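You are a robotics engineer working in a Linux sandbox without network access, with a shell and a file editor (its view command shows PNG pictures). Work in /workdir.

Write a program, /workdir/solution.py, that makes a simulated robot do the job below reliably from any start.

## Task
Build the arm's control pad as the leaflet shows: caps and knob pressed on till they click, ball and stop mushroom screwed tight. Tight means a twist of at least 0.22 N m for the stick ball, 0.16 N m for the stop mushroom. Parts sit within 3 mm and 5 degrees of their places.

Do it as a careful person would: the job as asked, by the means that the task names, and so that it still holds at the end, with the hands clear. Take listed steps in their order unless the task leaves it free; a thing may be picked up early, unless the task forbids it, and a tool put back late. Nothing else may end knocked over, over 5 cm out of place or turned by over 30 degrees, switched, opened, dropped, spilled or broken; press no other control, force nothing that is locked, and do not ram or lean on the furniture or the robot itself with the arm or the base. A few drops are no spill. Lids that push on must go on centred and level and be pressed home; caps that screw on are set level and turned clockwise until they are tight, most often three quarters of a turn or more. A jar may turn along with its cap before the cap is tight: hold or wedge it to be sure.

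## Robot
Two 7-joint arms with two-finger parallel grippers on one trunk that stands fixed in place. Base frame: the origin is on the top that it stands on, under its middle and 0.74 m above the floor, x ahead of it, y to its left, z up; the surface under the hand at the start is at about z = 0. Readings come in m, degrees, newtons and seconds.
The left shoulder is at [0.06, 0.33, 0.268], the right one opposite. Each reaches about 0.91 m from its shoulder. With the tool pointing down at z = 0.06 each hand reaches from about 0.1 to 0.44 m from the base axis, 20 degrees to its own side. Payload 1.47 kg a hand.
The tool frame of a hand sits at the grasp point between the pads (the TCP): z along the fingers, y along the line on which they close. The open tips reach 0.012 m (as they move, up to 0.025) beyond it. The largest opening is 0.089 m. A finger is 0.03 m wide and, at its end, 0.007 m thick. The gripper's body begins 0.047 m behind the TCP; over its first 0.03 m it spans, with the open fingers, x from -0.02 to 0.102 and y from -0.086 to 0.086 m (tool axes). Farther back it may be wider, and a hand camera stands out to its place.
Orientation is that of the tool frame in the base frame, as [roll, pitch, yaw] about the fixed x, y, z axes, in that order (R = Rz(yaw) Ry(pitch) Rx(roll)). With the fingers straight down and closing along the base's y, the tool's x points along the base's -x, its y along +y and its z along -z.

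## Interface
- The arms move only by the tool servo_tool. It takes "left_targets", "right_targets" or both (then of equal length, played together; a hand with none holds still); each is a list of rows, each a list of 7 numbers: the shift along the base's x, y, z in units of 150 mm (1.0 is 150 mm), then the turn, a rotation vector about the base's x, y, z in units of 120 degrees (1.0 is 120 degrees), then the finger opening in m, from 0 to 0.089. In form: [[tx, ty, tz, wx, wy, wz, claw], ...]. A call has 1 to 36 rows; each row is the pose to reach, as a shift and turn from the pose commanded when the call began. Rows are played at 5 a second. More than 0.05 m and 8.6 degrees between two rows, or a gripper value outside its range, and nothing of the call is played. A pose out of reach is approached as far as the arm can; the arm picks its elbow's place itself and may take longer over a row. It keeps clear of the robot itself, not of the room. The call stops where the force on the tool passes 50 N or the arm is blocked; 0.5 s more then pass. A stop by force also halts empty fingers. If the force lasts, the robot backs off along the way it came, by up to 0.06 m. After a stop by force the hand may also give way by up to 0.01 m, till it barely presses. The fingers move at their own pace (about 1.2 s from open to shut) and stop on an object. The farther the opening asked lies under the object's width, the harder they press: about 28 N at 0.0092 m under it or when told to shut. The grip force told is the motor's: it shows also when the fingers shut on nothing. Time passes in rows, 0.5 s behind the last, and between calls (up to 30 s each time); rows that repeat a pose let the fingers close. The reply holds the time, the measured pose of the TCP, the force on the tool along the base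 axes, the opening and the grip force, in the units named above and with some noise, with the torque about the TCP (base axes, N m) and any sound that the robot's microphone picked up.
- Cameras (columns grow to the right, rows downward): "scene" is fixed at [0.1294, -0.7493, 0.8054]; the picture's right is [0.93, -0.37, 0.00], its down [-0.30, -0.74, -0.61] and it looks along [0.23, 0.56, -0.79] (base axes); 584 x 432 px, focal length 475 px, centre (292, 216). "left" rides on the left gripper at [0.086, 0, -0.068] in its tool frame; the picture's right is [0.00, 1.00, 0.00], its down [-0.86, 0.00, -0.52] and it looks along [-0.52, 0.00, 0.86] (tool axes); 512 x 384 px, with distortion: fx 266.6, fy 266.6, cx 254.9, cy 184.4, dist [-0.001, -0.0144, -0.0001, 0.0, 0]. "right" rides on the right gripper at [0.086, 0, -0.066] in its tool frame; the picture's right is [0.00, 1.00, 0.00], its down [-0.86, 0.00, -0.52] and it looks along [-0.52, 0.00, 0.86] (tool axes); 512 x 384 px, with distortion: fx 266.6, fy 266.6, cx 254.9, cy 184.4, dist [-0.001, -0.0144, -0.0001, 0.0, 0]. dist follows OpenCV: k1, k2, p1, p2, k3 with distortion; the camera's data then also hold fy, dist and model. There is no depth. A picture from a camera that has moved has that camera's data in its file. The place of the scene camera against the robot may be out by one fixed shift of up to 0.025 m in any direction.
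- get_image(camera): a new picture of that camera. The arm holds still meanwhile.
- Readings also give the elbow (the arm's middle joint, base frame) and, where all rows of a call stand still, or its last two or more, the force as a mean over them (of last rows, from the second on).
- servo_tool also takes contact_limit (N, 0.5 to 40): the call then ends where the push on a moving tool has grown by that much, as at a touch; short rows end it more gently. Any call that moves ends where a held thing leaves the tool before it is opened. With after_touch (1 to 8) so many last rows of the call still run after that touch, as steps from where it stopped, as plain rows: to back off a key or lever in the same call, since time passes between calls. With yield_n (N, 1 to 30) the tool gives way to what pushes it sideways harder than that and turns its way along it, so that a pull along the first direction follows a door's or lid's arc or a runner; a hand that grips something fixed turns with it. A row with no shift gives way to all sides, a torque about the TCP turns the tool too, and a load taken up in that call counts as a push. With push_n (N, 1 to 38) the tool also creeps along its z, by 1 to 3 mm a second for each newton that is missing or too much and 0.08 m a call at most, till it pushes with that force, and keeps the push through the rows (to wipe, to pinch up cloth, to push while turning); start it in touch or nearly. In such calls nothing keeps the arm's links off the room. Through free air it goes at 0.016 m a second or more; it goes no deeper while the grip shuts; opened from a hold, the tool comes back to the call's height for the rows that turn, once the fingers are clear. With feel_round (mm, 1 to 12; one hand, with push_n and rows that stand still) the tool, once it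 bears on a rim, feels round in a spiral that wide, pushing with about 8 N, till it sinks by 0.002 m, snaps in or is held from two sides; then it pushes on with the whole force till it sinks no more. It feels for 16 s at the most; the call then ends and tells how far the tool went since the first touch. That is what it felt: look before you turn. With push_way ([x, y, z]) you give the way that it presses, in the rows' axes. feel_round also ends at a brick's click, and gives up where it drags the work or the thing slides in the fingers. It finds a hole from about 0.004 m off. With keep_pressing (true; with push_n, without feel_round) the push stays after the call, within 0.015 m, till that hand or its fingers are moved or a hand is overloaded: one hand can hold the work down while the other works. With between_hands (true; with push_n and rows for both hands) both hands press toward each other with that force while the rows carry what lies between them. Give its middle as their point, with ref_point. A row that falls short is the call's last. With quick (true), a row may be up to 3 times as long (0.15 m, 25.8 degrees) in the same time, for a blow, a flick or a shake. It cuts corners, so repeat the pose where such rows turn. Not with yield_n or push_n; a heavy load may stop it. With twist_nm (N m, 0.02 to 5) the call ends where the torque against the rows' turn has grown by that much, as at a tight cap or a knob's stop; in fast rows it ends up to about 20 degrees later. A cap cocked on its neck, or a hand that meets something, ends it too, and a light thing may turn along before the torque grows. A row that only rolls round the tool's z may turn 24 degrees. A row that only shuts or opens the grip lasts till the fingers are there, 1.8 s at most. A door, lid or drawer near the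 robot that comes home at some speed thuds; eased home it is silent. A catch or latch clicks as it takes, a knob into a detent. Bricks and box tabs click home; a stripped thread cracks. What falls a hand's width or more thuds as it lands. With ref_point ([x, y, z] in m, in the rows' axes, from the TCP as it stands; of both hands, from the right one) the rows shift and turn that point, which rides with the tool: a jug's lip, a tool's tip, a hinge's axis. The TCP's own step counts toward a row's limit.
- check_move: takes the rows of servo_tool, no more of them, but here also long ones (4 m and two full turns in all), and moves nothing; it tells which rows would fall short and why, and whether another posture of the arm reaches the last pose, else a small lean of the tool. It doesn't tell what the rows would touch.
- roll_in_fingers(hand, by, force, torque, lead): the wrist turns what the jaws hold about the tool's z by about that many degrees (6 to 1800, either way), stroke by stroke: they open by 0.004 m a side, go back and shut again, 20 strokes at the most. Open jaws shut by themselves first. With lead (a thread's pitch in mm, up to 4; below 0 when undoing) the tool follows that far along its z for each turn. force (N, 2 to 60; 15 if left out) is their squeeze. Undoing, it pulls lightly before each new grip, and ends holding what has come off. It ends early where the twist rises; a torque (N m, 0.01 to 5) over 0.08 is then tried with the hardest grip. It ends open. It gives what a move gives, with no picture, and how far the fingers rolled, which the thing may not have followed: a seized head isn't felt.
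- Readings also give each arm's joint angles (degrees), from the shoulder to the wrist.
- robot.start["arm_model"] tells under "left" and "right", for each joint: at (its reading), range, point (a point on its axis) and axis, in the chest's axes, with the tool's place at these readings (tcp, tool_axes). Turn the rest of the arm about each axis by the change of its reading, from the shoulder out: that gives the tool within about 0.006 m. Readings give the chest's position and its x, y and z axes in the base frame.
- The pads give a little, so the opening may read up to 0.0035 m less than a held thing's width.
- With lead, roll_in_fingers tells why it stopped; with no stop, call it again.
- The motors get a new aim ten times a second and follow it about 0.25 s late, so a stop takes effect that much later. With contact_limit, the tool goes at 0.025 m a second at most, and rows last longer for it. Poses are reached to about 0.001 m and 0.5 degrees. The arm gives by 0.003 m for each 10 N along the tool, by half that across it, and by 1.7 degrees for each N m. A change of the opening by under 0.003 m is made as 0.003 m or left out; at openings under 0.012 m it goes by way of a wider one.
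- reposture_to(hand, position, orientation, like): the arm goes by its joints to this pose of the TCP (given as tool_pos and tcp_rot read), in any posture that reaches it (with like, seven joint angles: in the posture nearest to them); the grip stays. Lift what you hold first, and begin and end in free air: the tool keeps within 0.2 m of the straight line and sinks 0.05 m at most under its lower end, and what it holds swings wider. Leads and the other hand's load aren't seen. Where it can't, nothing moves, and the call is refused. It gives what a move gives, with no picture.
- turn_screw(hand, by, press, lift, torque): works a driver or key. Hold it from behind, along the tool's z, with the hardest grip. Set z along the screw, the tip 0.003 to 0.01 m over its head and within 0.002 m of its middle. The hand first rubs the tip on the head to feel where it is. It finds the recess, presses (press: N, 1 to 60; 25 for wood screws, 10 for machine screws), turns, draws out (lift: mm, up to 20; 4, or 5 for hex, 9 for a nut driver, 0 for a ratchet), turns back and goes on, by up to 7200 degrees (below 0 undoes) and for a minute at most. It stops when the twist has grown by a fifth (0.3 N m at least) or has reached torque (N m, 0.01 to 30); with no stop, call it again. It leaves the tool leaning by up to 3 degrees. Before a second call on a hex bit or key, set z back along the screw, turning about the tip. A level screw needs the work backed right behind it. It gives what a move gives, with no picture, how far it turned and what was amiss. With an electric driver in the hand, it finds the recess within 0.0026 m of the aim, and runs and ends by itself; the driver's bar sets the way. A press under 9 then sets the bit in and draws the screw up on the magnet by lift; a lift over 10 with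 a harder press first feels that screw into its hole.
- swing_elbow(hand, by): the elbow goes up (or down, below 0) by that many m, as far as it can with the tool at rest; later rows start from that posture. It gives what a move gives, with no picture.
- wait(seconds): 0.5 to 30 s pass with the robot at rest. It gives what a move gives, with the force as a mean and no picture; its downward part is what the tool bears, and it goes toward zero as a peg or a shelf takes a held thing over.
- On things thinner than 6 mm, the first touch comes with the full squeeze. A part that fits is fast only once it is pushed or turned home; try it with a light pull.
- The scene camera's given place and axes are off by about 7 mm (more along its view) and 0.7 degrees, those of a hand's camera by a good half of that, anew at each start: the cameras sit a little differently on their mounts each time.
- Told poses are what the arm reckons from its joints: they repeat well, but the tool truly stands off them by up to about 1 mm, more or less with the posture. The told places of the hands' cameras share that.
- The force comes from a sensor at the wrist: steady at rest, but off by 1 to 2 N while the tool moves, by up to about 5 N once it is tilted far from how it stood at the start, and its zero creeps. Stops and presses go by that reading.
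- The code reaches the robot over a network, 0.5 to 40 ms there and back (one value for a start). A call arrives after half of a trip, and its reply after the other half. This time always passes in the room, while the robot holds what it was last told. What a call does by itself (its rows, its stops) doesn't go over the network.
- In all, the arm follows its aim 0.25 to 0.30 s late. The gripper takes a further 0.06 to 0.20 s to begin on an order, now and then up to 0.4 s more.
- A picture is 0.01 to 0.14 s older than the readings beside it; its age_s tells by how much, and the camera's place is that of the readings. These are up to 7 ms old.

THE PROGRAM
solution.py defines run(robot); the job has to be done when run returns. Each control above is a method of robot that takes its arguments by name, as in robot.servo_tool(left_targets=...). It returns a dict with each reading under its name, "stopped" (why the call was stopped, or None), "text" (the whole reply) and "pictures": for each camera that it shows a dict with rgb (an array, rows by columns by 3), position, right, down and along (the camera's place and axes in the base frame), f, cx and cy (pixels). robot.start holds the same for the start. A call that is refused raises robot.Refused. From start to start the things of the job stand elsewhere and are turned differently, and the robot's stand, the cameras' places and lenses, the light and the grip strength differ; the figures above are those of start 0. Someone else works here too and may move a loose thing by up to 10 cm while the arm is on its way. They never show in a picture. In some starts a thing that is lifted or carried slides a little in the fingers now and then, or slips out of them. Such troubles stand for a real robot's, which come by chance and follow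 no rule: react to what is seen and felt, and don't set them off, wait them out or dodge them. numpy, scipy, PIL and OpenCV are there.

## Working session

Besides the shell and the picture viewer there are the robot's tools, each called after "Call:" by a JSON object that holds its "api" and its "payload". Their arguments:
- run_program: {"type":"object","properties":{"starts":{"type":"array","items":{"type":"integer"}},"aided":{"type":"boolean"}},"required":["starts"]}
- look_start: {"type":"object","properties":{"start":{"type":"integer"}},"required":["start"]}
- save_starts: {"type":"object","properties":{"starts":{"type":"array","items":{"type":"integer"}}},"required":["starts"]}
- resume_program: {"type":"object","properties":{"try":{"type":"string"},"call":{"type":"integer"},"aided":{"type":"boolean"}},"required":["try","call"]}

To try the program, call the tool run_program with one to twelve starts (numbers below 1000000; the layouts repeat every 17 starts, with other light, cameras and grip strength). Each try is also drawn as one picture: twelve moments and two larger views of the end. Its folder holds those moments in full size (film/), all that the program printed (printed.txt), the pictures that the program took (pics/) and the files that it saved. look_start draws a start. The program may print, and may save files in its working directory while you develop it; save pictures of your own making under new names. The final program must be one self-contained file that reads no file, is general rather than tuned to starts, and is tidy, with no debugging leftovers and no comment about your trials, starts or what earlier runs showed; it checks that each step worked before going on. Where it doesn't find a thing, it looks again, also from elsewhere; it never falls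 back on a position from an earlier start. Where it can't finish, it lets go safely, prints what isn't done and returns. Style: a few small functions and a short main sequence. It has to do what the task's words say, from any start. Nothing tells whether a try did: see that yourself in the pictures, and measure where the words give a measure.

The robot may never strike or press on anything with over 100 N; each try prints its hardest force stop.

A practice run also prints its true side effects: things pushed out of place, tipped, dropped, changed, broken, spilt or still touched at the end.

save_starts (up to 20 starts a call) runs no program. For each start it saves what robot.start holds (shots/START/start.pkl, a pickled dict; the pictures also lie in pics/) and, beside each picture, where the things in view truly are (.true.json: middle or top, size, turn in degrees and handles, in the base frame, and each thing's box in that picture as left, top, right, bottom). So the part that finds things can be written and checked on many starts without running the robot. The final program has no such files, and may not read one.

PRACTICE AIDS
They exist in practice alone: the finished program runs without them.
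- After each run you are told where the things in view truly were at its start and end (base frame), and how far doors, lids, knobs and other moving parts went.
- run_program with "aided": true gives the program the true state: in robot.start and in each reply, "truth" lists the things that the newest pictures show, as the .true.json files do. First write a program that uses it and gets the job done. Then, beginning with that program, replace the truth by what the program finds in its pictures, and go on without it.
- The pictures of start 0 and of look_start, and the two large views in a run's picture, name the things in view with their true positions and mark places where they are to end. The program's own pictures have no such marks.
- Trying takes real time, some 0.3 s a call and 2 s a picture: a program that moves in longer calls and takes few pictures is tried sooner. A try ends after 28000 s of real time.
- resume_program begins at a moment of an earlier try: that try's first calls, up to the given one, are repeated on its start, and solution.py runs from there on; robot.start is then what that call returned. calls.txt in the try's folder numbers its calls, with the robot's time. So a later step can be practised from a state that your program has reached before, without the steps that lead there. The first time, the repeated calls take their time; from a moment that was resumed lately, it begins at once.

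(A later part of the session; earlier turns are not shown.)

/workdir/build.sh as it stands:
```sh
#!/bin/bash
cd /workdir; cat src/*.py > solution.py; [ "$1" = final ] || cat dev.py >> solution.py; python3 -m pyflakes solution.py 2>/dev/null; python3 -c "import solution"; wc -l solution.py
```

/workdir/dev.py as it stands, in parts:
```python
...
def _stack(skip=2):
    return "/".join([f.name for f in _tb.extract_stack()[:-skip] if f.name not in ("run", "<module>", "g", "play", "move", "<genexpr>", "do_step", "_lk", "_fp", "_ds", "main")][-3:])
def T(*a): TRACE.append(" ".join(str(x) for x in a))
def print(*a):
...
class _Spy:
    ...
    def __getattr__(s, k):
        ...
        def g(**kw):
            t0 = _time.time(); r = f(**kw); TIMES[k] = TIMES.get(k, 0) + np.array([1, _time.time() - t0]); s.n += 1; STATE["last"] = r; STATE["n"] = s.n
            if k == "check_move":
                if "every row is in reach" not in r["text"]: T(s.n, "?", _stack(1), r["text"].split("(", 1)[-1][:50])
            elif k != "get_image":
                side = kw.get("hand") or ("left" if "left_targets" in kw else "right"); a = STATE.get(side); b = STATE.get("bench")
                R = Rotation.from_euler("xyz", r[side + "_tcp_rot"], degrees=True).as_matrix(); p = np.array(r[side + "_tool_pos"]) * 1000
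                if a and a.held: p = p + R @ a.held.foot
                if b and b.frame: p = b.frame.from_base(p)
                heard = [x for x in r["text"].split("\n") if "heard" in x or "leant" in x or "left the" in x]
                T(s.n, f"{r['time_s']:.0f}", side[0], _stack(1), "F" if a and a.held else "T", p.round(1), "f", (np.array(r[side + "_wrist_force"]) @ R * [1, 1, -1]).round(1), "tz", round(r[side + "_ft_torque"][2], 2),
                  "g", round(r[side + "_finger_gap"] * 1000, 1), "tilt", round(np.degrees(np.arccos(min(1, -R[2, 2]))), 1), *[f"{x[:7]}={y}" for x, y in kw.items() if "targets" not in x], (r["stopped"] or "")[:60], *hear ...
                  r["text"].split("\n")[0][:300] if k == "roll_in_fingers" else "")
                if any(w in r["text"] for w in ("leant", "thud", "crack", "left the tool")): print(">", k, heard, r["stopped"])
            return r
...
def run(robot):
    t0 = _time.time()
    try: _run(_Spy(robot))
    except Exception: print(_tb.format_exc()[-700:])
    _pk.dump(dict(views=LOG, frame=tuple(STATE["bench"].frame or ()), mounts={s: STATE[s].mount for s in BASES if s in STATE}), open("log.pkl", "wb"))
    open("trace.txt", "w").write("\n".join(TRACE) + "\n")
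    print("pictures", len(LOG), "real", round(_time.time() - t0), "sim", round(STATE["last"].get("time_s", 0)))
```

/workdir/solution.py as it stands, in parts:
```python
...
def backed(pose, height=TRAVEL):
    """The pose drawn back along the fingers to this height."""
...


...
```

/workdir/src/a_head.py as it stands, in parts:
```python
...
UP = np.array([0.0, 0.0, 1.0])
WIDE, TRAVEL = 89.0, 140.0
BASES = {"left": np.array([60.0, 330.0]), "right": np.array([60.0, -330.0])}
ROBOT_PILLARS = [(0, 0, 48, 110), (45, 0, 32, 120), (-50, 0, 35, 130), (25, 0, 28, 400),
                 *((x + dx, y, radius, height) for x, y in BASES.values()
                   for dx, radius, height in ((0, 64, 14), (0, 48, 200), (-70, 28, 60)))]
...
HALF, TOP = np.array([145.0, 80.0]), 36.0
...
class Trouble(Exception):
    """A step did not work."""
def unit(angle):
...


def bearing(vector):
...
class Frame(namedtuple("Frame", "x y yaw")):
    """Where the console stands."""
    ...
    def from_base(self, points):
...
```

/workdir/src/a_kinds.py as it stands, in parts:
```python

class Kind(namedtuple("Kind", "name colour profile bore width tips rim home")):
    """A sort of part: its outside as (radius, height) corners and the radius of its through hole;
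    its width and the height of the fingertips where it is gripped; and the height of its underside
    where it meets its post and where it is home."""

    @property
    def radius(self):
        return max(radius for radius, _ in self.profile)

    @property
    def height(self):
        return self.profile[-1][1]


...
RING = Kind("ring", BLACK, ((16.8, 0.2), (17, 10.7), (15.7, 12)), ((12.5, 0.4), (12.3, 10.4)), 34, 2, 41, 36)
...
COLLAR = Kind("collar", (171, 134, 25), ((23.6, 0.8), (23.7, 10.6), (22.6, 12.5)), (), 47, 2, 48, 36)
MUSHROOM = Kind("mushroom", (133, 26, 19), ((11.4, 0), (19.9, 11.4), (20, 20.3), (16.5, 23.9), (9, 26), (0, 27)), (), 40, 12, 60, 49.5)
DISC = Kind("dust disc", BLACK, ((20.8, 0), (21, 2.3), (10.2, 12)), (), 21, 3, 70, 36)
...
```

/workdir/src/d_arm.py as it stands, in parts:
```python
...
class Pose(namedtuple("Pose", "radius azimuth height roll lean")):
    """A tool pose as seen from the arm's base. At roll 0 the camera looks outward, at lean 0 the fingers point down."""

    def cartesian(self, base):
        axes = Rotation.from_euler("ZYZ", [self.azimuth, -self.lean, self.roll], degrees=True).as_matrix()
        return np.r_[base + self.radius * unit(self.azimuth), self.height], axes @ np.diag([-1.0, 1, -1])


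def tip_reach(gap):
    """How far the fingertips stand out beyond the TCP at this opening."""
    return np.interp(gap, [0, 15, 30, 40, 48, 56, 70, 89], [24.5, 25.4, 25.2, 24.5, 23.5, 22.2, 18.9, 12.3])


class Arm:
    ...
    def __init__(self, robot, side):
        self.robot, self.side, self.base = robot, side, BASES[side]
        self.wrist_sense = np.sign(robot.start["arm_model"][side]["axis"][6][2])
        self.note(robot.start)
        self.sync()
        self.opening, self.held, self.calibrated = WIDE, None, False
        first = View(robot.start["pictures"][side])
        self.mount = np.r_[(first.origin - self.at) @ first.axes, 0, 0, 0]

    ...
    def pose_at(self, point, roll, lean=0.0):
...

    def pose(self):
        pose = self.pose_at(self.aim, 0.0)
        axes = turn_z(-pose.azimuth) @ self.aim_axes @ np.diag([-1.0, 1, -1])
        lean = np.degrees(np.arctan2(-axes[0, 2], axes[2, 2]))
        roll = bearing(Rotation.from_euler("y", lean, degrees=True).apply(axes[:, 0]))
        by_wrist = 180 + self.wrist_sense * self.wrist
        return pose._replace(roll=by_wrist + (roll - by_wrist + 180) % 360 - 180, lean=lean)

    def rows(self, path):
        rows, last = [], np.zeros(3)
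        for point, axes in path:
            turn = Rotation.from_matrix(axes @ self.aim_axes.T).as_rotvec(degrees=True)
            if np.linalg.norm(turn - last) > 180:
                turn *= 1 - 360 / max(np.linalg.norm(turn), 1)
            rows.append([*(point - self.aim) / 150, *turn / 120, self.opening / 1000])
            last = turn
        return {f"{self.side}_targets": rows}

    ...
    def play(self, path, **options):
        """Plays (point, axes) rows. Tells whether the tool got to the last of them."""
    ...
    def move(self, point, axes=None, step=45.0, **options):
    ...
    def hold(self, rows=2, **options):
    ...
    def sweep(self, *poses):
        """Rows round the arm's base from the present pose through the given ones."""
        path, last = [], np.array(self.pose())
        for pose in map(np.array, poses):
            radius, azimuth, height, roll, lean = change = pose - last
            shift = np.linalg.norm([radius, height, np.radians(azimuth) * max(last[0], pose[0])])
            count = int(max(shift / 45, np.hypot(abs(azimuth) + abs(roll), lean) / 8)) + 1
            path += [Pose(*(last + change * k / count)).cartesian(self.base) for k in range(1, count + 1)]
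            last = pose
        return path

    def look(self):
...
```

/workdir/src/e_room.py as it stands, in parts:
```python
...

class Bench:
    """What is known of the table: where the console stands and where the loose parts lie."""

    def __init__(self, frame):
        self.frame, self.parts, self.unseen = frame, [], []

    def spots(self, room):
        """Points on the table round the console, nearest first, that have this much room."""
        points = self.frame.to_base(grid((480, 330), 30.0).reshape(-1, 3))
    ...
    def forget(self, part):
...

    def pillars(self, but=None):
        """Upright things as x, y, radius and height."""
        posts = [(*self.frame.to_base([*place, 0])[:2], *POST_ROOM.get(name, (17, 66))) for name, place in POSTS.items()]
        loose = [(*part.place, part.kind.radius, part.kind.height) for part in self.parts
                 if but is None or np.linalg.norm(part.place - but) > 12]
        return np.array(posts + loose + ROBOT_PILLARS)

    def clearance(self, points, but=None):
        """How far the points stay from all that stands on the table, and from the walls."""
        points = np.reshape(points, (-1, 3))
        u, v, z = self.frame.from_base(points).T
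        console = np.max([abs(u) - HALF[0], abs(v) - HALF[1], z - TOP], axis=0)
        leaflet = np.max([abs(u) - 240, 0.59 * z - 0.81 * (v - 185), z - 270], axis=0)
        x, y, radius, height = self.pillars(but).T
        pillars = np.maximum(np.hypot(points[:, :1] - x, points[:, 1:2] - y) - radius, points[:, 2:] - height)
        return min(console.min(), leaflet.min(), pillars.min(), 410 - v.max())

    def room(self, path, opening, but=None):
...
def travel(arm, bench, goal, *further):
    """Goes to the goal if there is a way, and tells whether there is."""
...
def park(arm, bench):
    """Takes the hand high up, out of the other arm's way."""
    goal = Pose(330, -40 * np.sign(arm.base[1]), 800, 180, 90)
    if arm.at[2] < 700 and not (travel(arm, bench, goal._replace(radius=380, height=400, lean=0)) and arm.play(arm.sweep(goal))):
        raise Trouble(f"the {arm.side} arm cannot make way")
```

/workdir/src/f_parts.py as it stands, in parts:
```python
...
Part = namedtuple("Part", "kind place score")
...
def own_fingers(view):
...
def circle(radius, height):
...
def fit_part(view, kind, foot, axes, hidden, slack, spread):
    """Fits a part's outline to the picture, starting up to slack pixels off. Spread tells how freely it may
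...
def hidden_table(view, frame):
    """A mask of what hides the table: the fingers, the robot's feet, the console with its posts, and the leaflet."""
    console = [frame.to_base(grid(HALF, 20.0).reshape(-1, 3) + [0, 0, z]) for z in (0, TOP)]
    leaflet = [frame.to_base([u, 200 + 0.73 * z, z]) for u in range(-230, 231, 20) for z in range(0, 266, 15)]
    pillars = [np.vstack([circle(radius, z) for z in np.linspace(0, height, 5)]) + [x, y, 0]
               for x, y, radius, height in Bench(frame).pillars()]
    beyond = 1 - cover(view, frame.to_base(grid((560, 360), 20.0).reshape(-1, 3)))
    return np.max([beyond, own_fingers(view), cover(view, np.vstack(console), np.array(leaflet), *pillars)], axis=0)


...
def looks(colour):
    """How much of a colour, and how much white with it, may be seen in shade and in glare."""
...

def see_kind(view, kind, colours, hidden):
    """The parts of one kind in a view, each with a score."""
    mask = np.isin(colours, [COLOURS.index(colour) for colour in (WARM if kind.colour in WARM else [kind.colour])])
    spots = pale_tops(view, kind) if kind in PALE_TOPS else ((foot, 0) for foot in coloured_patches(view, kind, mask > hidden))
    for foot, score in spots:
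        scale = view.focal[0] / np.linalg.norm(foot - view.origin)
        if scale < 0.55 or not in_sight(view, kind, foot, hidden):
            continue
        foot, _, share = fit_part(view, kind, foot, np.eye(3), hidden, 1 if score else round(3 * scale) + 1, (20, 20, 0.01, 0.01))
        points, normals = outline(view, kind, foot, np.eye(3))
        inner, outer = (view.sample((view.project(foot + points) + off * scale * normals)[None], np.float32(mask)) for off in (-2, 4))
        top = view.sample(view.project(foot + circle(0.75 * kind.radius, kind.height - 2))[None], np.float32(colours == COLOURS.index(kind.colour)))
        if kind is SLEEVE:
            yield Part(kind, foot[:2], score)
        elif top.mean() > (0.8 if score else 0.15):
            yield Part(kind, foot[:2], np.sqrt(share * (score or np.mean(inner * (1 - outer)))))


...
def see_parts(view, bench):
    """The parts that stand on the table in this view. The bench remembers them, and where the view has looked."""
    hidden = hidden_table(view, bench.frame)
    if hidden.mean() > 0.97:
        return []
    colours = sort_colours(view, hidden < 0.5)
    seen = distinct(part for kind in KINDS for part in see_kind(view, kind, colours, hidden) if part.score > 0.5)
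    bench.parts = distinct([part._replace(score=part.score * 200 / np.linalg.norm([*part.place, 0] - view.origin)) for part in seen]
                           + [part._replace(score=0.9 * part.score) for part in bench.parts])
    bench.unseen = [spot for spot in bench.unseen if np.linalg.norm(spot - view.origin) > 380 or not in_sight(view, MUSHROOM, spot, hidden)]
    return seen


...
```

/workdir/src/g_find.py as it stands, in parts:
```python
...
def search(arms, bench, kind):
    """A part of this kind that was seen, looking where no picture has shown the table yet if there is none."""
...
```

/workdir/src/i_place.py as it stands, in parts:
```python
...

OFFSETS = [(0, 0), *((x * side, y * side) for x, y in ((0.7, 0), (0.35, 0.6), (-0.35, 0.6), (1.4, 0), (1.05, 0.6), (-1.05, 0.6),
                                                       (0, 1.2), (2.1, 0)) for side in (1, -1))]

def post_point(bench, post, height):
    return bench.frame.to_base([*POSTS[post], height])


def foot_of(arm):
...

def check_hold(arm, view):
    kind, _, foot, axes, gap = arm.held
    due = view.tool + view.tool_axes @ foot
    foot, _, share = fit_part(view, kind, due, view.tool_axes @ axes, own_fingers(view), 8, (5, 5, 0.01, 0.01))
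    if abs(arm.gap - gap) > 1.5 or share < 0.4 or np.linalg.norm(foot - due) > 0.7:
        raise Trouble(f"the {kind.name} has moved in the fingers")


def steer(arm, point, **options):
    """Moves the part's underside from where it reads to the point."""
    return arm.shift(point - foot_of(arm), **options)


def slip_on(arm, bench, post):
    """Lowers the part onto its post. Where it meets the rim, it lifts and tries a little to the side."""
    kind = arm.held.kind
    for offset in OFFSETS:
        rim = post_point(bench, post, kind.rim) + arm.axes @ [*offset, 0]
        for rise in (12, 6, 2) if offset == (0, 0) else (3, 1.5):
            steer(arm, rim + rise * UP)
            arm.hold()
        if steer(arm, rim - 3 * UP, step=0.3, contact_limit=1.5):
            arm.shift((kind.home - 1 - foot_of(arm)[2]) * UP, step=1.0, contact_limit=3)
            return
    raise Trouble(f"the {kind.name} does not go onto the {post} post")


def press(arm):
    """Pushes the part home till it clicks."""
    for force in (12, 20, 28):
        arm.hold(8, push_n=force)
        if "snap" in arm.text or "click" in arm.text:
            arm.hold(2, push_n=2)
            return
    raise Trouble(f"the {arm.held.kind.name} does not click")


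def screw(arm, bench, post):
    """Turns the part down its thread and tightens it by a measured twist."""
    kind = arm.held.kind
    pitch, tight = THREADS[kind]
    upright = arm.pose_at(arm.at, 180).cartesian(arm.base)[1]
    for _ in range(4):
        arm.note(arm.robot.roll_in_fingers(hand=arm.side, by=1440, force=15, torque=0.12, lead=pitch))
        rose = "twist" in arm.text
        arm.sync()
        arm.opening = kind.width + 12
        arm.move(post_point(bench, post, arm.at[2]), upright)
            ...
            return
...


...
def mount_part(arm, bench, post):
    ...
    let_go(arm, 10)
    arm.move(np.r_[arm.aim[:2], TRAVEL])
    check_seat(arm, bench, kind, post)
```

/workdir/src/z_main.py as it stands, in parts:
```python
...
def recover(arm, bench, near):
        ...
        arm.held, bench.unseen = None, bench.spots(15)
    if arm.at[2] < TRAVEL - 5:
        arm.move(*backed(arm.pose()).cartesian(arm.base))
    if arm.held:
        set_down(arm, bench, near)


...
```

View /workdir/tmp/a.png

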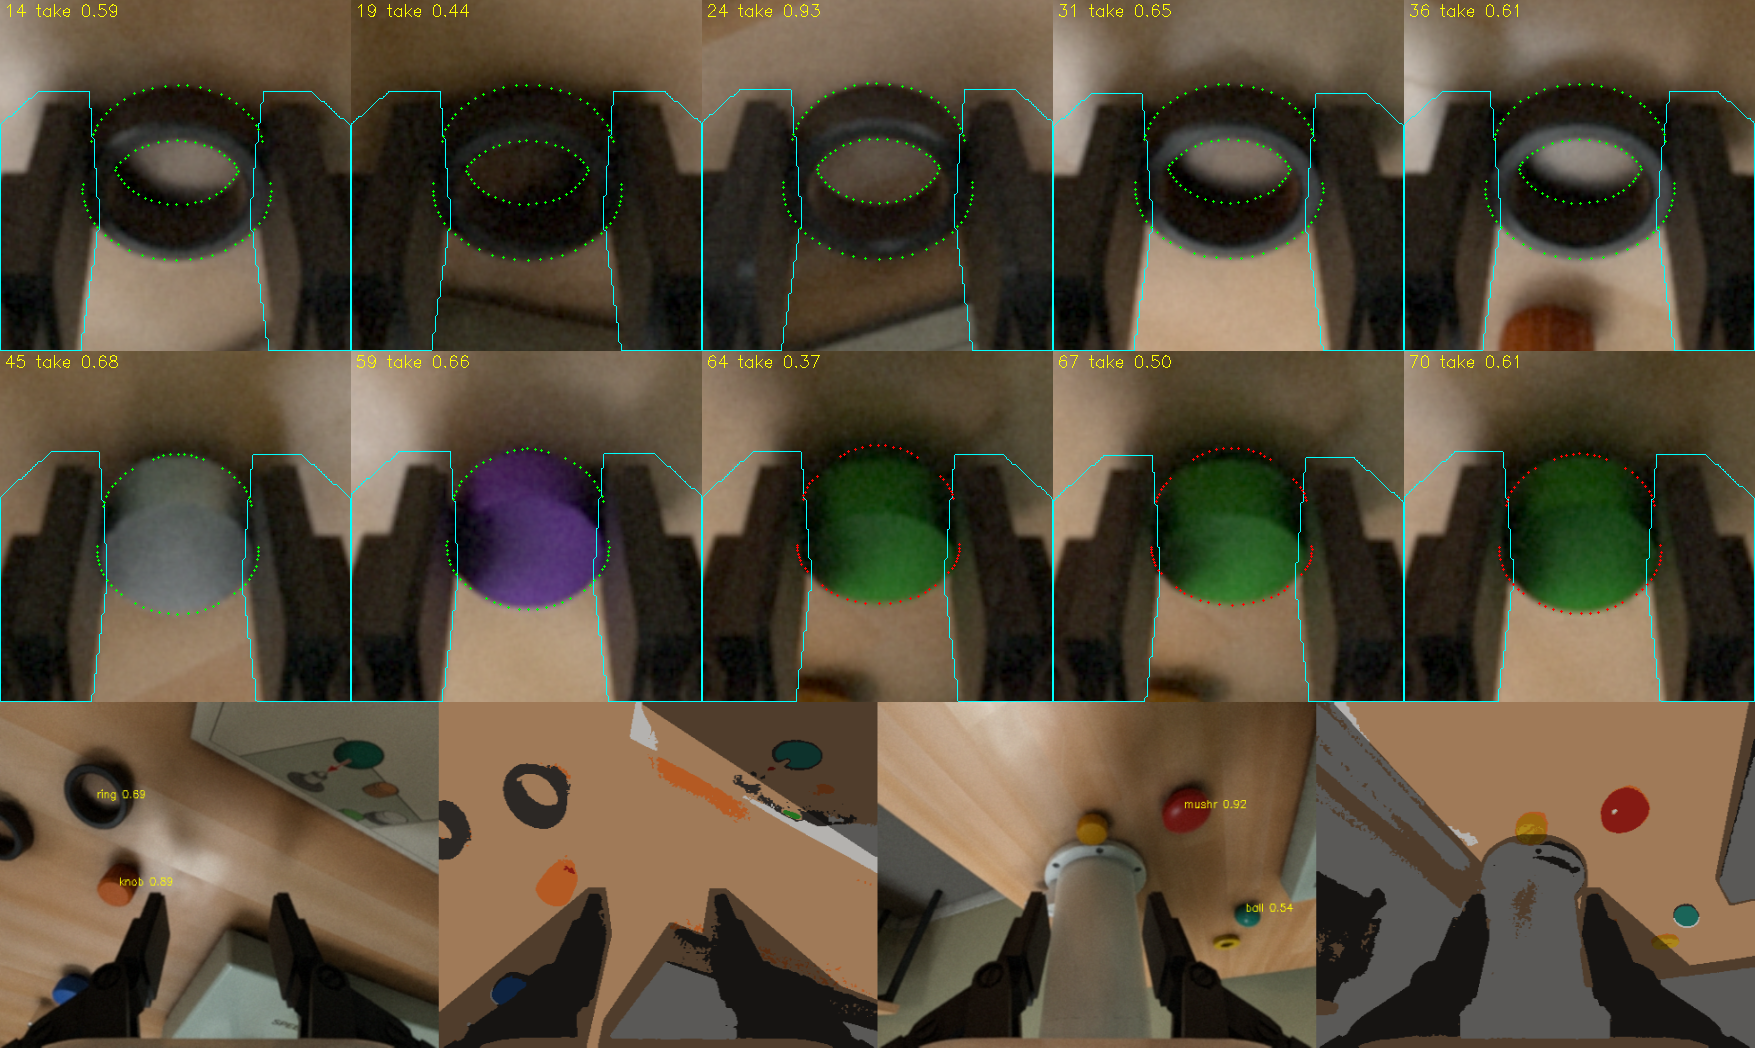

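```bash
cd /workdir && python3 - <<'E'
s=open('src/d_arm.py').read()
a=s.index('    """A tool pose as seen'); b=s.index("def tip_reach")
s=s[:a]+'''    """A tool pose as seen from the arm's base. At roll 0 the camera looks outward. At lean 0 the fingers
    point down; above 0 they point the way that the camera looks."""

    def cartesian(self, base, back=0.0):
        """The tool's point and axes, drawn back along the fingers by so much."""
        axes = Rotation.from_euler("ZY", [self.azimuth + self.roll, 180 - self.lean], degrees=True).as_matrix()
        return np.r_[base + self.radius * unit(self.azimuth), self.height] - back * axes[:, 2], axes


'''+s[b:]
a=s.index("    def pose(self)"); b=s.index("    def rows")
s=s[:a]+'''    def pose(self):
        roll = bearing(self.aim_axes[:, 1]) - 90 - bearing(self.aim[:2] - self.base)
        by_wrist = 180 + self.wrist_sense * self.wrist
        lean = bearing(-self.aim_axes[2, ::-2])
        return self.pose_at(self.aim, by_wrist + (roll - by_wrist + 180) % 360 - 180, lean)

'''+s[b:]
s=s.replace("np.hypot(abs(azimuth) + abs(roll), lean)","np.hypot(max(abs(azimuth + roll), abs(roll)), lean)")
s=s.replace("self.opening, self.held, self.calibrated = WIDE, None, False","self.opening, self.held = WIDE, None")
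open('src/d_arm.py','w').write(s)
s=open('src/e_room.py').read()
s=s.replace("800, 180, 90)","800, 180, -90)")
s=s.replace('''        return np.array(posts + loose + ROBOT_PILLARS)
''','''        return np.array(posts + loose)
''').replace('''        x, y, radius, height = self.pillars(but).T
        pillars = np.maximum(np.hypot(points[:, :1] - x, points[:, 1:2] - y) - radius, points[:, 2:] - height)
        return min(console.min(), leaflet.min(), pillars.min(), 410 - v.max())
''','''        return min(console.min(), leaflet.min(), distance(points, self.pillars(but)), 410 - v.max(),
                   distance(points, ROBOT_PILLARS) + 15 * (z.max() > 100))
''').replace('''class Bench:''','''def distance(points, pillars):
    """The least distance of the points from upright cylinders."""
    x, y, radius, height = np.transpose(pillars)
    return np.maximum(np.hypot(points[:, :1] - x, points[:, 1:2] - y) - radius, points[:, 2:] - height).min()


class Bench:''').replace("distance(points, ROBOT_PILLARS) + 15 * (z.max() > 100)","distance(points, ROBOT_PILLARS)")
s=s.replace("pillars(self, but=None)","pillars(self, but=None)").replace("return np.array(posts + loose)","return posts + loose")
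open('src/e_room.py','w').write(s)
s=open('src/f_parts.py').read()
s=s.replace('''    pillars = [np.vstack([circle(radius, z) for z in np.linspace(0, height, 5)]) + [x, y, 0]
               for x, y, radius, height in Bench(frame).pillars()]''','''    pillars = [np.vstack([circle(radius, z) for z in np.linspace(TOP, height, 5)]) + [x, y, 0]
               for x, y, radius, height in Bench(frame).pillars() + ROBOT_PILLARS if height > TOP]''')
s=s.replace("see_kind(view, kind, colours, hidden) if part.score > 0.5)","see_kind(view, kind, colours, hidden)\n                    if part.score > 0.5 and distance(np.array([[*part.place, -50]]), ROBOT_PILLARS) > 8)")
open('src/f_parts.py','w').write(s)
s=open('src/a_kinds.py').read()
s=s.replace("width tips rim home","width tips rim seat home").replace("where it meets its post and where it is home.","where it meets its post, where it rests by its weight and where it is home.")
for a,b in (("52, 45)","52, 47, 45)"),("41, 36)","41.5, 36, 36)"),("51, 40)","51, 42, 40)"),("48, 36)","48, 36, 36)"),("60, 49.5)","60, 53, 49.5)"),("70, 36)","70, 36, 36)"),("70, 48)","70, 48, 48)"),("80, 69)","80, 72.5, 69)")):
    assert s.count(a)==1,a; s=s.replace(a,b)
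open('src/a_kinds.py','w').write(s)
s=open('src/i_place.py').read()
a=s.index("OFFSETS ="); b=s.index("def post_point"); s=s[:a]+s[b:]
a=s.index("def check_hold"); b=s.index("def press")
s=s[:a]+'''def check_hold(arm, view):
    kind, _, foot, axes, gap = arm.held
    due = view.tool + view.tool_axes @ foot
    foot, _, share = fit_part(view, kind, due, view.tool_axes @ axes, own_fingers(view), 8, (5, 5, 0.01, 0.01))
    if abs(arm.gap - gap) > 1.5 or share < 0.4 or np.linalg.norm(foot - due) > 0.9:
        raise Trouble(f"the {kind.name} has moved in the fingers")
    arm.held = arm.held._replace(foot=(foot - view.tool) @ view.tool_axes)


def ease_down(arm, height, rest):
    """Lowers the part's underside to this height with a few newtons, giving way to what pushes it sideways."""
    for _ in range(14):
        if foot_of(arm)[2] < height:
            return True
        push = arm.force - rest
        arm.play([(arm.aim + [*0.2 * push[:2], np.clip((push[2] - 5) / 2.4, -1.5, 0.5)], arm.aim_axes)] * 3)
    return False


def slip_on(arm, bench, post):
    """Lowers the part onto its post till it rests there."""
    kind = arm.held.kind
    for rise in (12, 5, 1.5):
        arm.shift(post_point(bench, post, kind.rim + rise) - foot_of(arm))
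        arm.hold(3)
    rest = arm.force
    if ease_down(arm, kind.rim - 3, rest):
        if (left := foot_of(arm)[2] - kind.seat) > 4:
            arm.shift((2 - left) * UP, step=1.0, contact_limit=4)
        if ease_down(arm, kind.seat + 1, rest):
            return
    raise Trouble(f"the {kind.name} does not go onto the {post} post")


'''+s[b:]
s=s.replace("upright = arm.pose_at(arm.at, 180).cartesian(arm.base)[1]","upright = arm.pose_at(arm.at, 140).cartesian(arm.base)[1]")
open('src/i_place.py','w').write(s)
E
cat > src/h_pick.py <<'E'


# ---------------------------------------------------------------- taking a part

Grip = namedtuple("Grip", "roll lean shift spare")
Held = namedtuple("Held", "kind grip foot axes gap")


def grip_pose(arm, kind, place, grip, rise=0.0):
    """The pose in which the fingers have a standing part between them, or so much higher along the fingers."""
    heading = unit(bearing(place - arm.base) + grip.roll)
    cos, sin = unit(grip.lean)
    back = tip_reach(kind.width) + rise / cos
    point = np.r_[place - heading * (back * sin + grip.shift), max(kind.tips, 2 + 15 * abs(sin)) + back * cos]
    return arm.pose_at(point, grip.roll + (bearing(place - arm.base) - bearing(point[:2] - arm.base) + 180) % 360 - 180, grip.lean)


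def hover_pose(arm, kind, place, grip):
    return grip_pose(arm, kind, place, grip, TRAVEL - grip_pose(arm, kind, place, grip).height)


def grip_room(arm, bench, kind, place, grip):
    path = [grip_pose(arm, kind, place, grip, rise).cartesian(arm.base) for rise in (0, 15, 40)]
    return min(bench.room(path, kind.width + spare, place) for spare in (0, grip.spare))


def grips(arm, bench, part):
    """Ways to take a part, the best first. Close to the arm's base or to something tall the fingers have to lean."""
    def in_reach(grip):
        wrist, _ = grip_pose(arm, part.kind, part.place, grip).cartesian(arm.base, back=240)
        return 175 < np.linalg.norm(wrist[:2] - arm.base) < 700

    for lean, shift in ((0, 0), (10, 0), (15, 0), (20, 0), (20, 7), (25, 7)):
        options = {Grip(roll, lean * way, shift * way, spare) for roll in range(30, 331, 10) for way in (1, -1) for spare in (22, 16, 10)}
        rooms = {grip: grip_room(arm, bench, part.kind, part.place, grip) for grip in options if in_reach(grip)}
        merits = {grip: min(room, 20) + 0.6 * grip.spare - 0.03 * abs(grip.roll - 180) for grip, room in rooms.items() if room > 1.5}
        given = []
        for grip in sorted(merits, key=merits.get, reverse=True):
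            if len(given) < 3 and all(abs(grip.roll - roll) > 45 for roll in given):
                given.append(grip.roll)
                yield grip


def hover(arm, bench, part):
    """Goes over a part with open fingers. Gives the grip that it is ready for, or None if the arm has none."""
    for grip in grips(arm, bench, part):
        arm.opening = part.kind.width + grip.spare
        if travel(arm, bench, hover_pose(arm, part.kind, part.place, grip), grip_pose(arm, part.kind, part.place, grip)):
            return grip
    return None


def seen_again(arm, bench, part, grip):
    """The part as the camera shows it now, provided that the grip still suits it."""
    bench.forget(part)
    for seen in see_parts(arm.look(), bench):
        if (seen.kind is part.kind and np.linalg.norm(seen.place - part.place) < 10
                and grip_room(arm, bench, seen.kind, seen.place, grip) > 1):
            return seen
    raise Trouble(f"the {part.kind.name} or a neighbour is not where it was seen")


def take(arm, bench, part, grip):
    """Grips the part from the hovering pose, notes how it sits in the fingers, and lifts it."""
    kind = part.kind
    for rise, care in ((36, {}), (0, {"step": 4, "contact_limit": 5})):
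        part = seen_again(arm, bench, part, grip)
        if not arm.move(*grip_pose(arm, kind, part.place, grip, rise).cartesian(arm.base), **care):
            raise Trouble(f"the fingers met something beside the {kind.name}")
    arm.grip(kind.width - 15)
    view = arm.look()
    foot, _, share = fit_part(view, kind, np.r_[part.place, 0], np.eye(3), own_fingers(view), 8, (5, 5, 0.01, 0.01))
    if abs(arm.gap - kind.width) > 3.5 or share < 0.2:
        arm.grip(kind.width + grip.spare)
        raise Trouble(f"the fingers did not shut on the {kind.name}")
    bench.forget(part)
    arm.held = Held(kind, grip, (foot - arm.at) @ arm.axes, arm.axes.T, arm.gap)
    lift(arm)


def lift(arm):
    """Draws the hand back along its fingers, up to the height at which it travels."""
    if arm.aim[2] < TRAVEL - 5 and not arm.shift(arm.aim_axes[:, 2] * (TRAVEL - arm.aim[2]) / arm.aim_axes[2, 2]):
        raise Trouble(f"the {arm.side} hand was stopped on its way up ({arm.stopped})")


def let_go(arm, spare):
    arm.grip(arm.held.kind.width + spare)
    arm.held = None
    lift(arm)


def set_down(arm, bench, near):
    """Stands the held part on a free spot in easy reach of the arm whose base is given."""
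    kind, grip = arm.held[:2]
    spots = [spot[:2] for spot in bench.spots(75) if all(220 < np.linalg.norm(spot[:2] - base) < 620 for base in (near, arm.base))
             and bench.frame.from_base(spot)[1] > -240]
    for spot in sorted(spots, key=lambda spot: np.linalg.norm(spot - arm.at[:2]) + np.linalg.norm(spot - bench.frame[:2]))[:40:3]:
        pose = grip_pose(arm, kind, spot, grip)
        if grip_room(arm, bench, kind, spot, grip) > 15 and travel(arm, bench, hover_pose(arm, kind, spot, grip), pose):
            arm.move(*grip_pose(arm, kind, spot, grip, 15).cartesian(arm.base))
            arm.shift(-20 * UP, step=1.0, contact_limit=2.5)
            bench.parts.append(Part(kind, spot, 0.5))
            return let_go(arm, 16)
    raise Trouble(f"there is no free spot for the {kind.name}")


def fetch(arms, bench, kind):
    """Takes a part of this kind with the fingers straight down, bringing it to a better spot first if need be."""
    while True:
        part = search(arms, bench, kind)
        for arm, other in (arms, arms[::-1]):
            park(other, bench)
            if grip := hover(arm, bench, part):
                break
        else:
            bench.forget(part)
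            raise Trouble(f"the {kind.name} is out of reach")
        take(arm, bench, part, grip)
        if arm is arms[0] and grip.lean == 0:
            return
        set_down(arm, bench, arms[0].base)
E
python3 - <<'E'
s=open('/workdir/src/i_place.py').read()
s=s.replace("    arm.move(np.r_[arm.aim[:2], TRAVEL])\n","")
open('/workdir/src/i_place.py','w').write(s)
s=open('/workdir/src/z_main.py').read()
s=s.replace("    if arm.at[2] < TRAVEL - 5:\n        arm.move(*backed(arm.pose()).cartesian(arm.base))\n","    lift(arm)\n")
open('/workdir/src/z_main.py','w').write(s)
s=open('/workdir/dev.py').read()
s=s.replace('"main")]','"main", "_run_code", "_run_module_as_main", "mount_part", "hold", "shift", "travel", "route", "reaches")]').replace('(r["stopped"] or "")[:60]','(r["stopped"] or "").replace(side + " hand", "").replace("the force on the tool changed", "touch").replace("stopped in ", "")[:70]').replace('_tb.format_exc()[-700:]','_tb.format_exc()[-300:]')
open('/workdir/dev.py','w').write(s)
E
cat > tmp/t15.py <<'E'
exec(open('tmp/common.py').read())
class A(Arm):
    def __init__(s,side): s.side=side; s.base=BASES[side]; s.wrist_sense=1
a=A('left')
for p in (Pose(300,20,100,180,15),Pose(300,-50,100,60,-20),Pose(330,-40,800,180,-90)):
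    a.aim,a.aim_axes=p.cartesian(a.base); a.wrist=p.roll-180; print(p,np.array(a.pose()),a.aim_axes[:,2],a.aim_axes[:,0])
b=Bench(Frame(354.6,193.6,-134.1))
for pl in ((65,78),(36,237),(84,162),(170,-165)):
  for side in BASES:
    t=time.time(); print(pl,side,[(tuple(g),round(grip_room(A(side),b,RING,np.array(pl),g))) for g in grips(A(side),b,Part(RING,np.array(pl),1))][:7],round(time.time()-t,1))
E
./build.sh; python3 tmp/t15.py
```

```text
1058 solution.py
Pose(radius=300, azimuth=20, height=100, roll=180, lean=15) [300.  20. 100. 180.  15.] [-0.24 -0.09 -0.97] [ 0.91  0.33 -0.26]
Pose(radius=300, azimuth=-50, height=100, roll=60, lean=-20) [300. -50. 100.  60. -20.] [-0.34 -0.06 -0.94] [-0.93 -0.16  0.34]
Pose(radius=330, azimuth=-40, height=800, roll=180, lean=-90) [330. -40. 800. 180. -90.] [ 0.77 -0.64 -0.  ] [ 0. -0.  1.]
(65, 78) left [((320, 10, 0, 22), 18), ((310, 15, 0, 22), 22), ((320, 20, 0, 22), 28), ((210, -20, 0, 22), 2), ((30, 20, 0, 22), 3), ((320, 20, 7, 22), 33), ((270, 20, 7, 22), 8)] 8.0
(65, 78) right [((140, 10, 0, 22), 18), ((190, 10, 0, 22), 13), ((180, 15, 0, 22), 23), ((130, 15, 0, 22), 21), ((180, 20, 0, 22), 24), ((130, 20, 0, 22), 19), ((180, 20, 7, 22), 30)] 7.2
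(36, 237) left [((180, 20, 0, 22), 20), ((180, 20, 7, 22), 27), ((230, 20, 7, 22), 4), ((130, 20, 7, 22), 4), ((180, 25, 7, 22), 24), ((130, 25, 7, 22), 4), ((230, 25, 7, 22), 4)] 1.3
(36, 237) right [((330, 10, 0, 22), 6), ((330, 15, 0, 22), 15), ((30, 15, 0, 10), 2), ((330, 20, 0, 22), 15), ((30, 20, 0, 10), 2), ((330, 20, 7, 22), 22), ((30, 20, 7, 22), 5)] 7.1
(84, 162) left [((190, 10, 0, 22), 33), ((240, 10, 0, 22), 22), ((110, 10, 0, 22), 35), ((190, 15, 0, 22), 32), ((110, 15, 0, 22), 32), ((270, -15, 0, 22), 45), ((190, 20, 0, 22), 29)] 3.8
(84, 162) right [((190, 0, 0, 22), 20), ((140, 0, 0, 22), 49), ((240, 0, 0, 22), 55), ((180, -10, 0, 22), 31), ((230, 10, 0, 22), 35), ((130, 10, 0, 22), 38), ((190, -15, 0, 22), 29)] 6.8
(170, -165) left [((180, 0, 0, 22), 60), ((230, 0, 0, 22), 63), ((130, 0, 0, 22), 48), ((180, 10, 0, 22), 58), ((230, 10, 0, 22), 65), ((130, 10, 0, 22), 23), ((180, -15, 0, 22), 68)] 7.2
(170, -165) right [((180, 0, 0, 22), 80), ((230, 0, 0, 22), 72), ((130, 0, 0, 22), 61), ((180, 10, 0, 22), 85), ((230, 10, 0, 22), 51), ((130, 10, 0, 22), 46), ((180, 15, 0, 22), 82)] 6.2
```

```bash
cd /workdir && sed -i 's/cat dev.py >> solution.py/cat dev.py devopt.py >> solution.py/' build.sh && echo 'STEPS[:] = STEPS[10:] + [STEPS[3], STEPS[8]]' > devopt.py && ./build.sh && cat > tr.sh <<'E'
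#!/bin/bash
grep -E "${2:-STEP|PRINT|FIT|press|screw|tighten|ease}" /workdir/runs/$1/trace.txt | sed 's/contact=/c/; s/tilt /t/' | cut -c1-${3:-150}
E
chmod +x tr.sh
```

```text
1059 solution.py
```

Call:
{"api": "run_program", "payload": {"starts": [1,3,16,6]}}

```text
start 1: the program ran to its end; ended at 708 s after 435 calls; force stops 0; side effects: pad ball is still touched; picture: runs/031_start1/film.png
truly, at the start (base frame, m): pad console middle [0.354, 0.194, 0.04], turned -134.0 degrees; button ring middle [0.065, 0.078, 0.006], turned -56.0 degrees; button ring middle [0.226, 0.271, 0.006], turned 91.0 degrees; button ring middle [0.452, 0.372, 0.006], turned -90.0 degrees; button ring middle [0.328, -0.042, 0.006], turned -128.0 degrees; button ring middle [0.302, 0.469, 0.006], turned 120.0 degrees; dust disc middle [0.613, 0.378, 0.006], turned 26.0 degrees; stick sleeve middle [0.21, 0.063, 0.011], turned -121.0 degrees; stop collar middle [0.093, -0.087, 0.006], turned -41.0 degrees; button cap middle [0.553, 0.289, 0.01], turned -25.0 degrees; button cap middle [0.17, -0.165, 0.01], turned -75.0 degrees; button cap middle [0.466, 0.112, 0.01], turned -177.0 degrees; button cap middle [0.084, 0.162, 0.01], turned -148.0 degrees; button cap middle [0.176, 0.362, 0.01], turned -98.0 degrees; stop mushroom middle [0.11, 0.01, 0.014], turned -62.0 degrees; speed knob middle [0.524, 0.354, 0.01], turned -45.0 degrees
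truly, at the end (base frame, m): pad console middle [0.354, 0.195, 0.04], turned -134.0 degrees; button ring middle [0.065, 0.078, 0.006], turned -56.0 degrees; button ring middle [0.226, 0.271, 0.006], turned 91.0 degrees; button ring middle [0.452, 0.372, 0.006], turned -90.0 degrees; button ring middle [0.328, -0.042, 0.006], turned -128.0 degrees; button ring middle [0.302, 0.469, 0.006], turned 120.0 degrees; dust disc middle [0.397, 0.271, 0.042], turned -112.0 degrees; stick sleeve middle [0.397, 0.271, 0.059], turned 164.0 degrees; stop collar middle [0.301, 0.089, 0.042], turned 100.0 degrees; button cap middle [0.553, 0.289, 0.01], turned -25.0 degrees; button cap middle [0.17, -0.165, 0.01], turned -75.0 degrees; button cap middle [0.466, 0.112, 0.01], turned -177.0 degrees; button cap middle [0.084, 0.162, 0.01], turned -148.0 degrees; button cap middle [0.176, 0.362, 0.01], turned -98.0 degrees; stick ball middle [0.026, 0.198, 0.127], turned 15.0 degrees; stop mushroom middle [0.302, 0.089, 0.063], turned 64.0 degrees
74 knob for SPEED: the knob does not click
126 collar for STOP: the collar or a neighbour is not where it was seen
142 collar for STOP: the collar or a neighbour is not where it was seen
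162 collar for STOP: the collar or a neighbour is not where it was seen
354 sleeve for MOVE: the sleeve has moved in the fingers
376 sleeve for MOVE: the sleeve has moved in the fingers
422 ball for MOVE: the fingers met something beside the ball
435 ball for MOVE: there is no free spot for the ball
435 ~~~~~^^^^^^^^^^^^^^^^^^^^^^^^^^
  File "solution.py", line 978, in recover
    set_down(arm, bench, near)
    ~~~~~~~~^^^^^^^^^^^^^^^^^^
  File "solution.py", line 829, in set_down
    raise Trouble(f"there is no free spot for the {kind.name}")
<run_path>.Trouble: there is no free spot for the ball

435 pictures 75 real 1718 sim 708

start 3: the program ran to its end; ended at 658 s after 399 calls; force stops 0; side effects: none; picture: runs/031_start3/film.png
truly, at the start (base frame, m): pad console middle [0.356, -0.3, 0.04], turned -90.0 degrees; button ring middle [0.42, -0.484, 0.006], turned -52.0 degrees; button ring middle [0.5, -0.289, 0.006], turned -138.0 degrees; button ring middle [0.369, -0.104, 0.006], turned -122.0 degrees; button ring middle [0.476, -0.129, 0.006], turned -88.0 degrees; button ring middle [0.445, 0.007, 0.006], turned -85.0 degrees; dust disc middle [0.341, 0.148, 0.006], turned -129.0 degrees; stick sleeve middle [0.246, -0.032, 0.011], turned 9.0 degrees; button cap middle [0.162, -0.194, 0.01], turned 61.0 degrees; button cap middle [0.093, -0.253, 0.01], turned 69.0 degrees; button cap middle [0.309, -0.057, 0.01], turned 148.0 degrees; button cap middle [0.384, -0.58, 0.01], turned -152.0 degrees; button cap middle [0.579, 0.012, 0.01], turned -65.0 degrees; stick ball middle [0.235, -0.499, 0.016], turned 21.0 degrees; stop mushroom middle [0.177, -0.267, 0.014], turned -163.0 degrees; speed knob middle [0.443, -0.07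, 0.01], turned -71.0 degrees
truly, at the end (base frame, m): pad console middle [0.356, -0.3, 0.04], turned -90.0 degrees; button ring middle [0.42, -0.484, 0.006], turned -52.0 degrees; button ring middle [0.5, -0.289, 0.006], turned -138.0 degrees; button ring middle [0.369, -0.104, 0.006], turned -122.0 degrees; button ring middle [0.476, -0.129, 0.006], turned -88.0 degrees; button ring middle [0.445, 0.007, 0.006], turned -85.0 degrees; dust disc middle [0.335, -0.214, 0.042], turned 81.0 degrees; stick sleeve middle [0.178, -0.089, 0.011], turned 16.0 degrees; stop collar middle [0.391, -0.412, 0.042], turned 95.0 degrees; button cap middle [0.162, -0.194, 0.01], turned 61.0 degrees; button cap middle [0.093, -0.253, 0.01], turned 69.0 degrees; button cap middle [0.309, -0.057, 0.01], turned 148.0 degrees; button cap middle [0.384, -0.58, 0.01], turned -152.0 degrees; button cap middle [0.579, 0.012, 0.01], turned -65.0 degrees; stop mushroom middle [0.391, -0.412, 0.063], turned -73.0 degrees; speed knob middle [0.408, -0.238, 0.05], turned 114.0 degrees
140 mushroom for STOP: the fingers did not shut on the mushroom
145 mushroom for STOP: the mushroom or a neighbour is not where it was seen
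283 sleeve for MOVE: the sleeve has moved in the fingers
305 sleeve for MOVE: the sleeve has moved in the fingers
327 sleeve for MOVE: the sleeve has moved in the fingers
349 sleeve for MOVE: the sleeve has moved in the fingers
371 sleeve for MOVE: the sleeve has moved in the fingers
393 sleeve for MOVE: the sleeve has moved in the fingers
399 ost)
                                                                                                      ~~~~~^^^^^^^^^^^^^^^^^^^^^^^^^
  File "solution.py", line 990, in do_step
    raise Trouble(f"the {kind.name} is not on the {post} post")
<run_path>.Trouble: the sleeve is not on the MOVE post

399 pictures 71 real 1524 sim 658

start 16: the program ran to its end; ended at 839 s after 502 calls; force stops 0; side effects: none; picture: runs/031_start16/film.png
truly, at the start (base frame, m): pad console middle [0.292, -0.063, 0.04], turned -46.0 degrees; button ring middle [0.536, -0.096, 0.006], turned 50.0 degrees; button ring middle [0.215, -0.187, 0.006], turned -85.0 degrees; button ring middle [0.097, -0.054, 0.006], turned -72.0 degrees; button ring middle [0.167, -0.269, 0.006], turned 33.0 degrees; button ring middle [-0.092, 0.132, 0.006], turned 51.0 degrees; dust disc middle [0.24, 0.185, 0.006], turned 42.0 degrees; stop collar middle [0.47, -0.23, 0.006], turned -120.0 degrees; button cap middle [0.058, 0.077, 0.01], turned 18.0 degrees; button cap middle [0.331, -0.29, 0.01], turned 110.0 degrees; button cap middle [0.362, 0.042, 0.01], turned 124.0 degrees; button cap middle [0.483, -0.141, 0.01], turned 117.0 degrees; button cap middle [0.161, -0.146, 0.01], turned 119.0 degrees; stick ball middle [0.451, -0.026, 0.016], turned -53.0 degrees; stop mushroom middle [0.046, -0.173, 0.014], turned 16.0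 degrees; speed knob middle [0.133, 0.062, 0.01], turned -91.0 degrees
truly, at the end (base frame, m): pad console middle [0.291, -0.065, 0.04], turned -47.0 degrees; button ring middle [0.536, -0.096, 0.006], turned 50.0 degrees; button ring middle [0.215, -0.187, 0.006], turned -85.0 degrees; button ring middle [0.299, -0.126, 0.042], turned -22.0 degrees; button ring middle [0.167, -0.269, 0.006], turned 33.0 degrees; button ring middle [-0.092, 0.132, 0.006], turned 51.0 degrees; dust disc middle [0.217, -0.018, 0.042], turned -85.0 degrees; stick sleeve middle [0.218, -0.018, 0.059], turned -62.0 degrees; stop collar middle [0.394, -0.123, 0.042], turned -1.0 degrees; button cap middle [0.058, 0.077, 0.01], turned 18.0 degrees; button cap middle [0.299, -0.126, 0.055], turned -126.0 degrees; button cap middle [0.362, 0.042, 0.01], turned 124.0 degrees; button cap middle [0.483, -0.141, 0.01], turned 117.0 degrees; button cap middle [0.161, -0.146, 0.01], turned 119.0 degrees; stick ball middle [0.217, -0.018, 0.085], turned -129.0 degrees; stop mushroom middle [0.394, -0.123, 0.063], turned 59.0 degrees
245 sleeve for MOVE: the sleeve has moved in the fingers
502 The control pad is built.
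502 pictures 66 real 2054 sim 0

start 6: the program ran to its end; ended at 493 s after 296 calls; force stops 0; side effects: none; picture: runs/031_start6/film.png
truly, at the start (base frame, m): pad console middle [0.348, 0.111, 0.04], turned -135.0 degrees; button ring middle [0.145, -0.081, 0.006], turned 152.0 degrees; button ring middle [0.497, 0.444, 0.006], turned 77.0 degrees; button ring middle [0.413, 0.466, 0.006], turned -122.0 degrees; button ring middle [0.464, 0.297, 0.006], turned -25.0 degrees; button ring middle [0.65, 0.243, 0.006], turned -31.0 degrees; dust disc middle [0.533, 0.213, 0.006], turned 39.0 degrees; stick sleeve middle [0.124, 0.105, 0.011], turned -83.0 degrees; stop collar middle [0.192, -0.03, 0.006], turned -43.0 degrees; button cap middle [0.294, 0.234, 0.01], turned 93.0 degrees; button cap middle [0.174, -0.189, 0.01], turned 142.0 degrees; button cap middle [0.209, 0.207, 0.01], turned 52.0 degrees; button cap middle [0.377, -0.042, 0.01], turned 56.0 degrees; button cap middle [0.505, 0.089, 0.01], turned 114.0 degrees; stick ball middle [0.113, 0.022, 0.016], turned 148.0 degrees; stop mushroom middle [0.039, -0.146, 0.014], turned 109.0 degrees
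truly, at the end (base frame, m): pad console middle [0.347, 0.111, 0.04], turned -135.0 degrees; button ring middle [0.145, -0.081, 0.006], turned 152.0 degrees; button ring middle [0.497, 0.444, 0.006], turned 77.0 degrees; button ring middle [0.413, 0.466, 0.006], turned -122.0 degrees; button ring middle [0.464, 0.297, 0.006], turned -25.0 degrees; button ring middle [0.65, 0.243, 0.006], turned -31.0 degrees; dust disc middle [0.392, 0.187, 0.042], turned 172.0 degrees; stick sleeve middle [0.363, 0.291, 0.011], turned -52.0 degrees; stop collar middle [0.294, 0.007, 0.042], turned 113.0 degrees; button cap middle [0.294, 0.234, 0.01], turned 93.0 degrees; button cap middle [0.174, -0.189, 0.01], turned 142.0 degrees; button cap middle [0.209, 0.207, 0.01], turned 52.0 degrees; button cap middle [0.377, -0.042, 0.01], turned 56.0 degrees; button cap middle [0.505, 0.089, 0.01], turned 114.0 degrees; stick ball middle [0.113, 0.022, 0.016], turned 148.0 degrees; stop mushroom middle [0.294, 0.006, 0.063], turned -152.0 degrees
189 > servo_tool ['heard: thud', 'stopped in row 6 (left hand): the held thing left the tool; the commanded pose is now the measured one'] stopped in row 6 (left hand): the held thing left the tool; the commanded pose is now the measured one
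189 dust disc for MOVE: the left arm was stopped on its way (stopped in row 6 (left hand): the held thing left the tool; the commanded pose is now the measured one)
250 sleeve for MOVE: the sleeve has moved in the fingers
272 sleeve for MOVE: the sleeve has moved in the fingers
294 sleeve for MOVE: the sleeve has moved in the fingers
296 > servo_tool ['heard: thud', 'stopped in row 15 (left hand): the held thing left the tool; the commanded pose is now the measured one'] stopped in row 15 (left hand): the held thing left the tool; the commanded pose is now the measured one
296 ^^^^^^^^^^^^^^^
  File "solution.py", line 458, in travel
    raise Trouble(f"the {arm.side} arm was stopped on its way ({arm.stopped})")
<run_path>.Trouble: the left arm was stopped on its way (stopped in row 15 (left hand): the held thing left the tool; the commanded pose is now the measured one)

296 pictures 52 real 1201 sim 493
```

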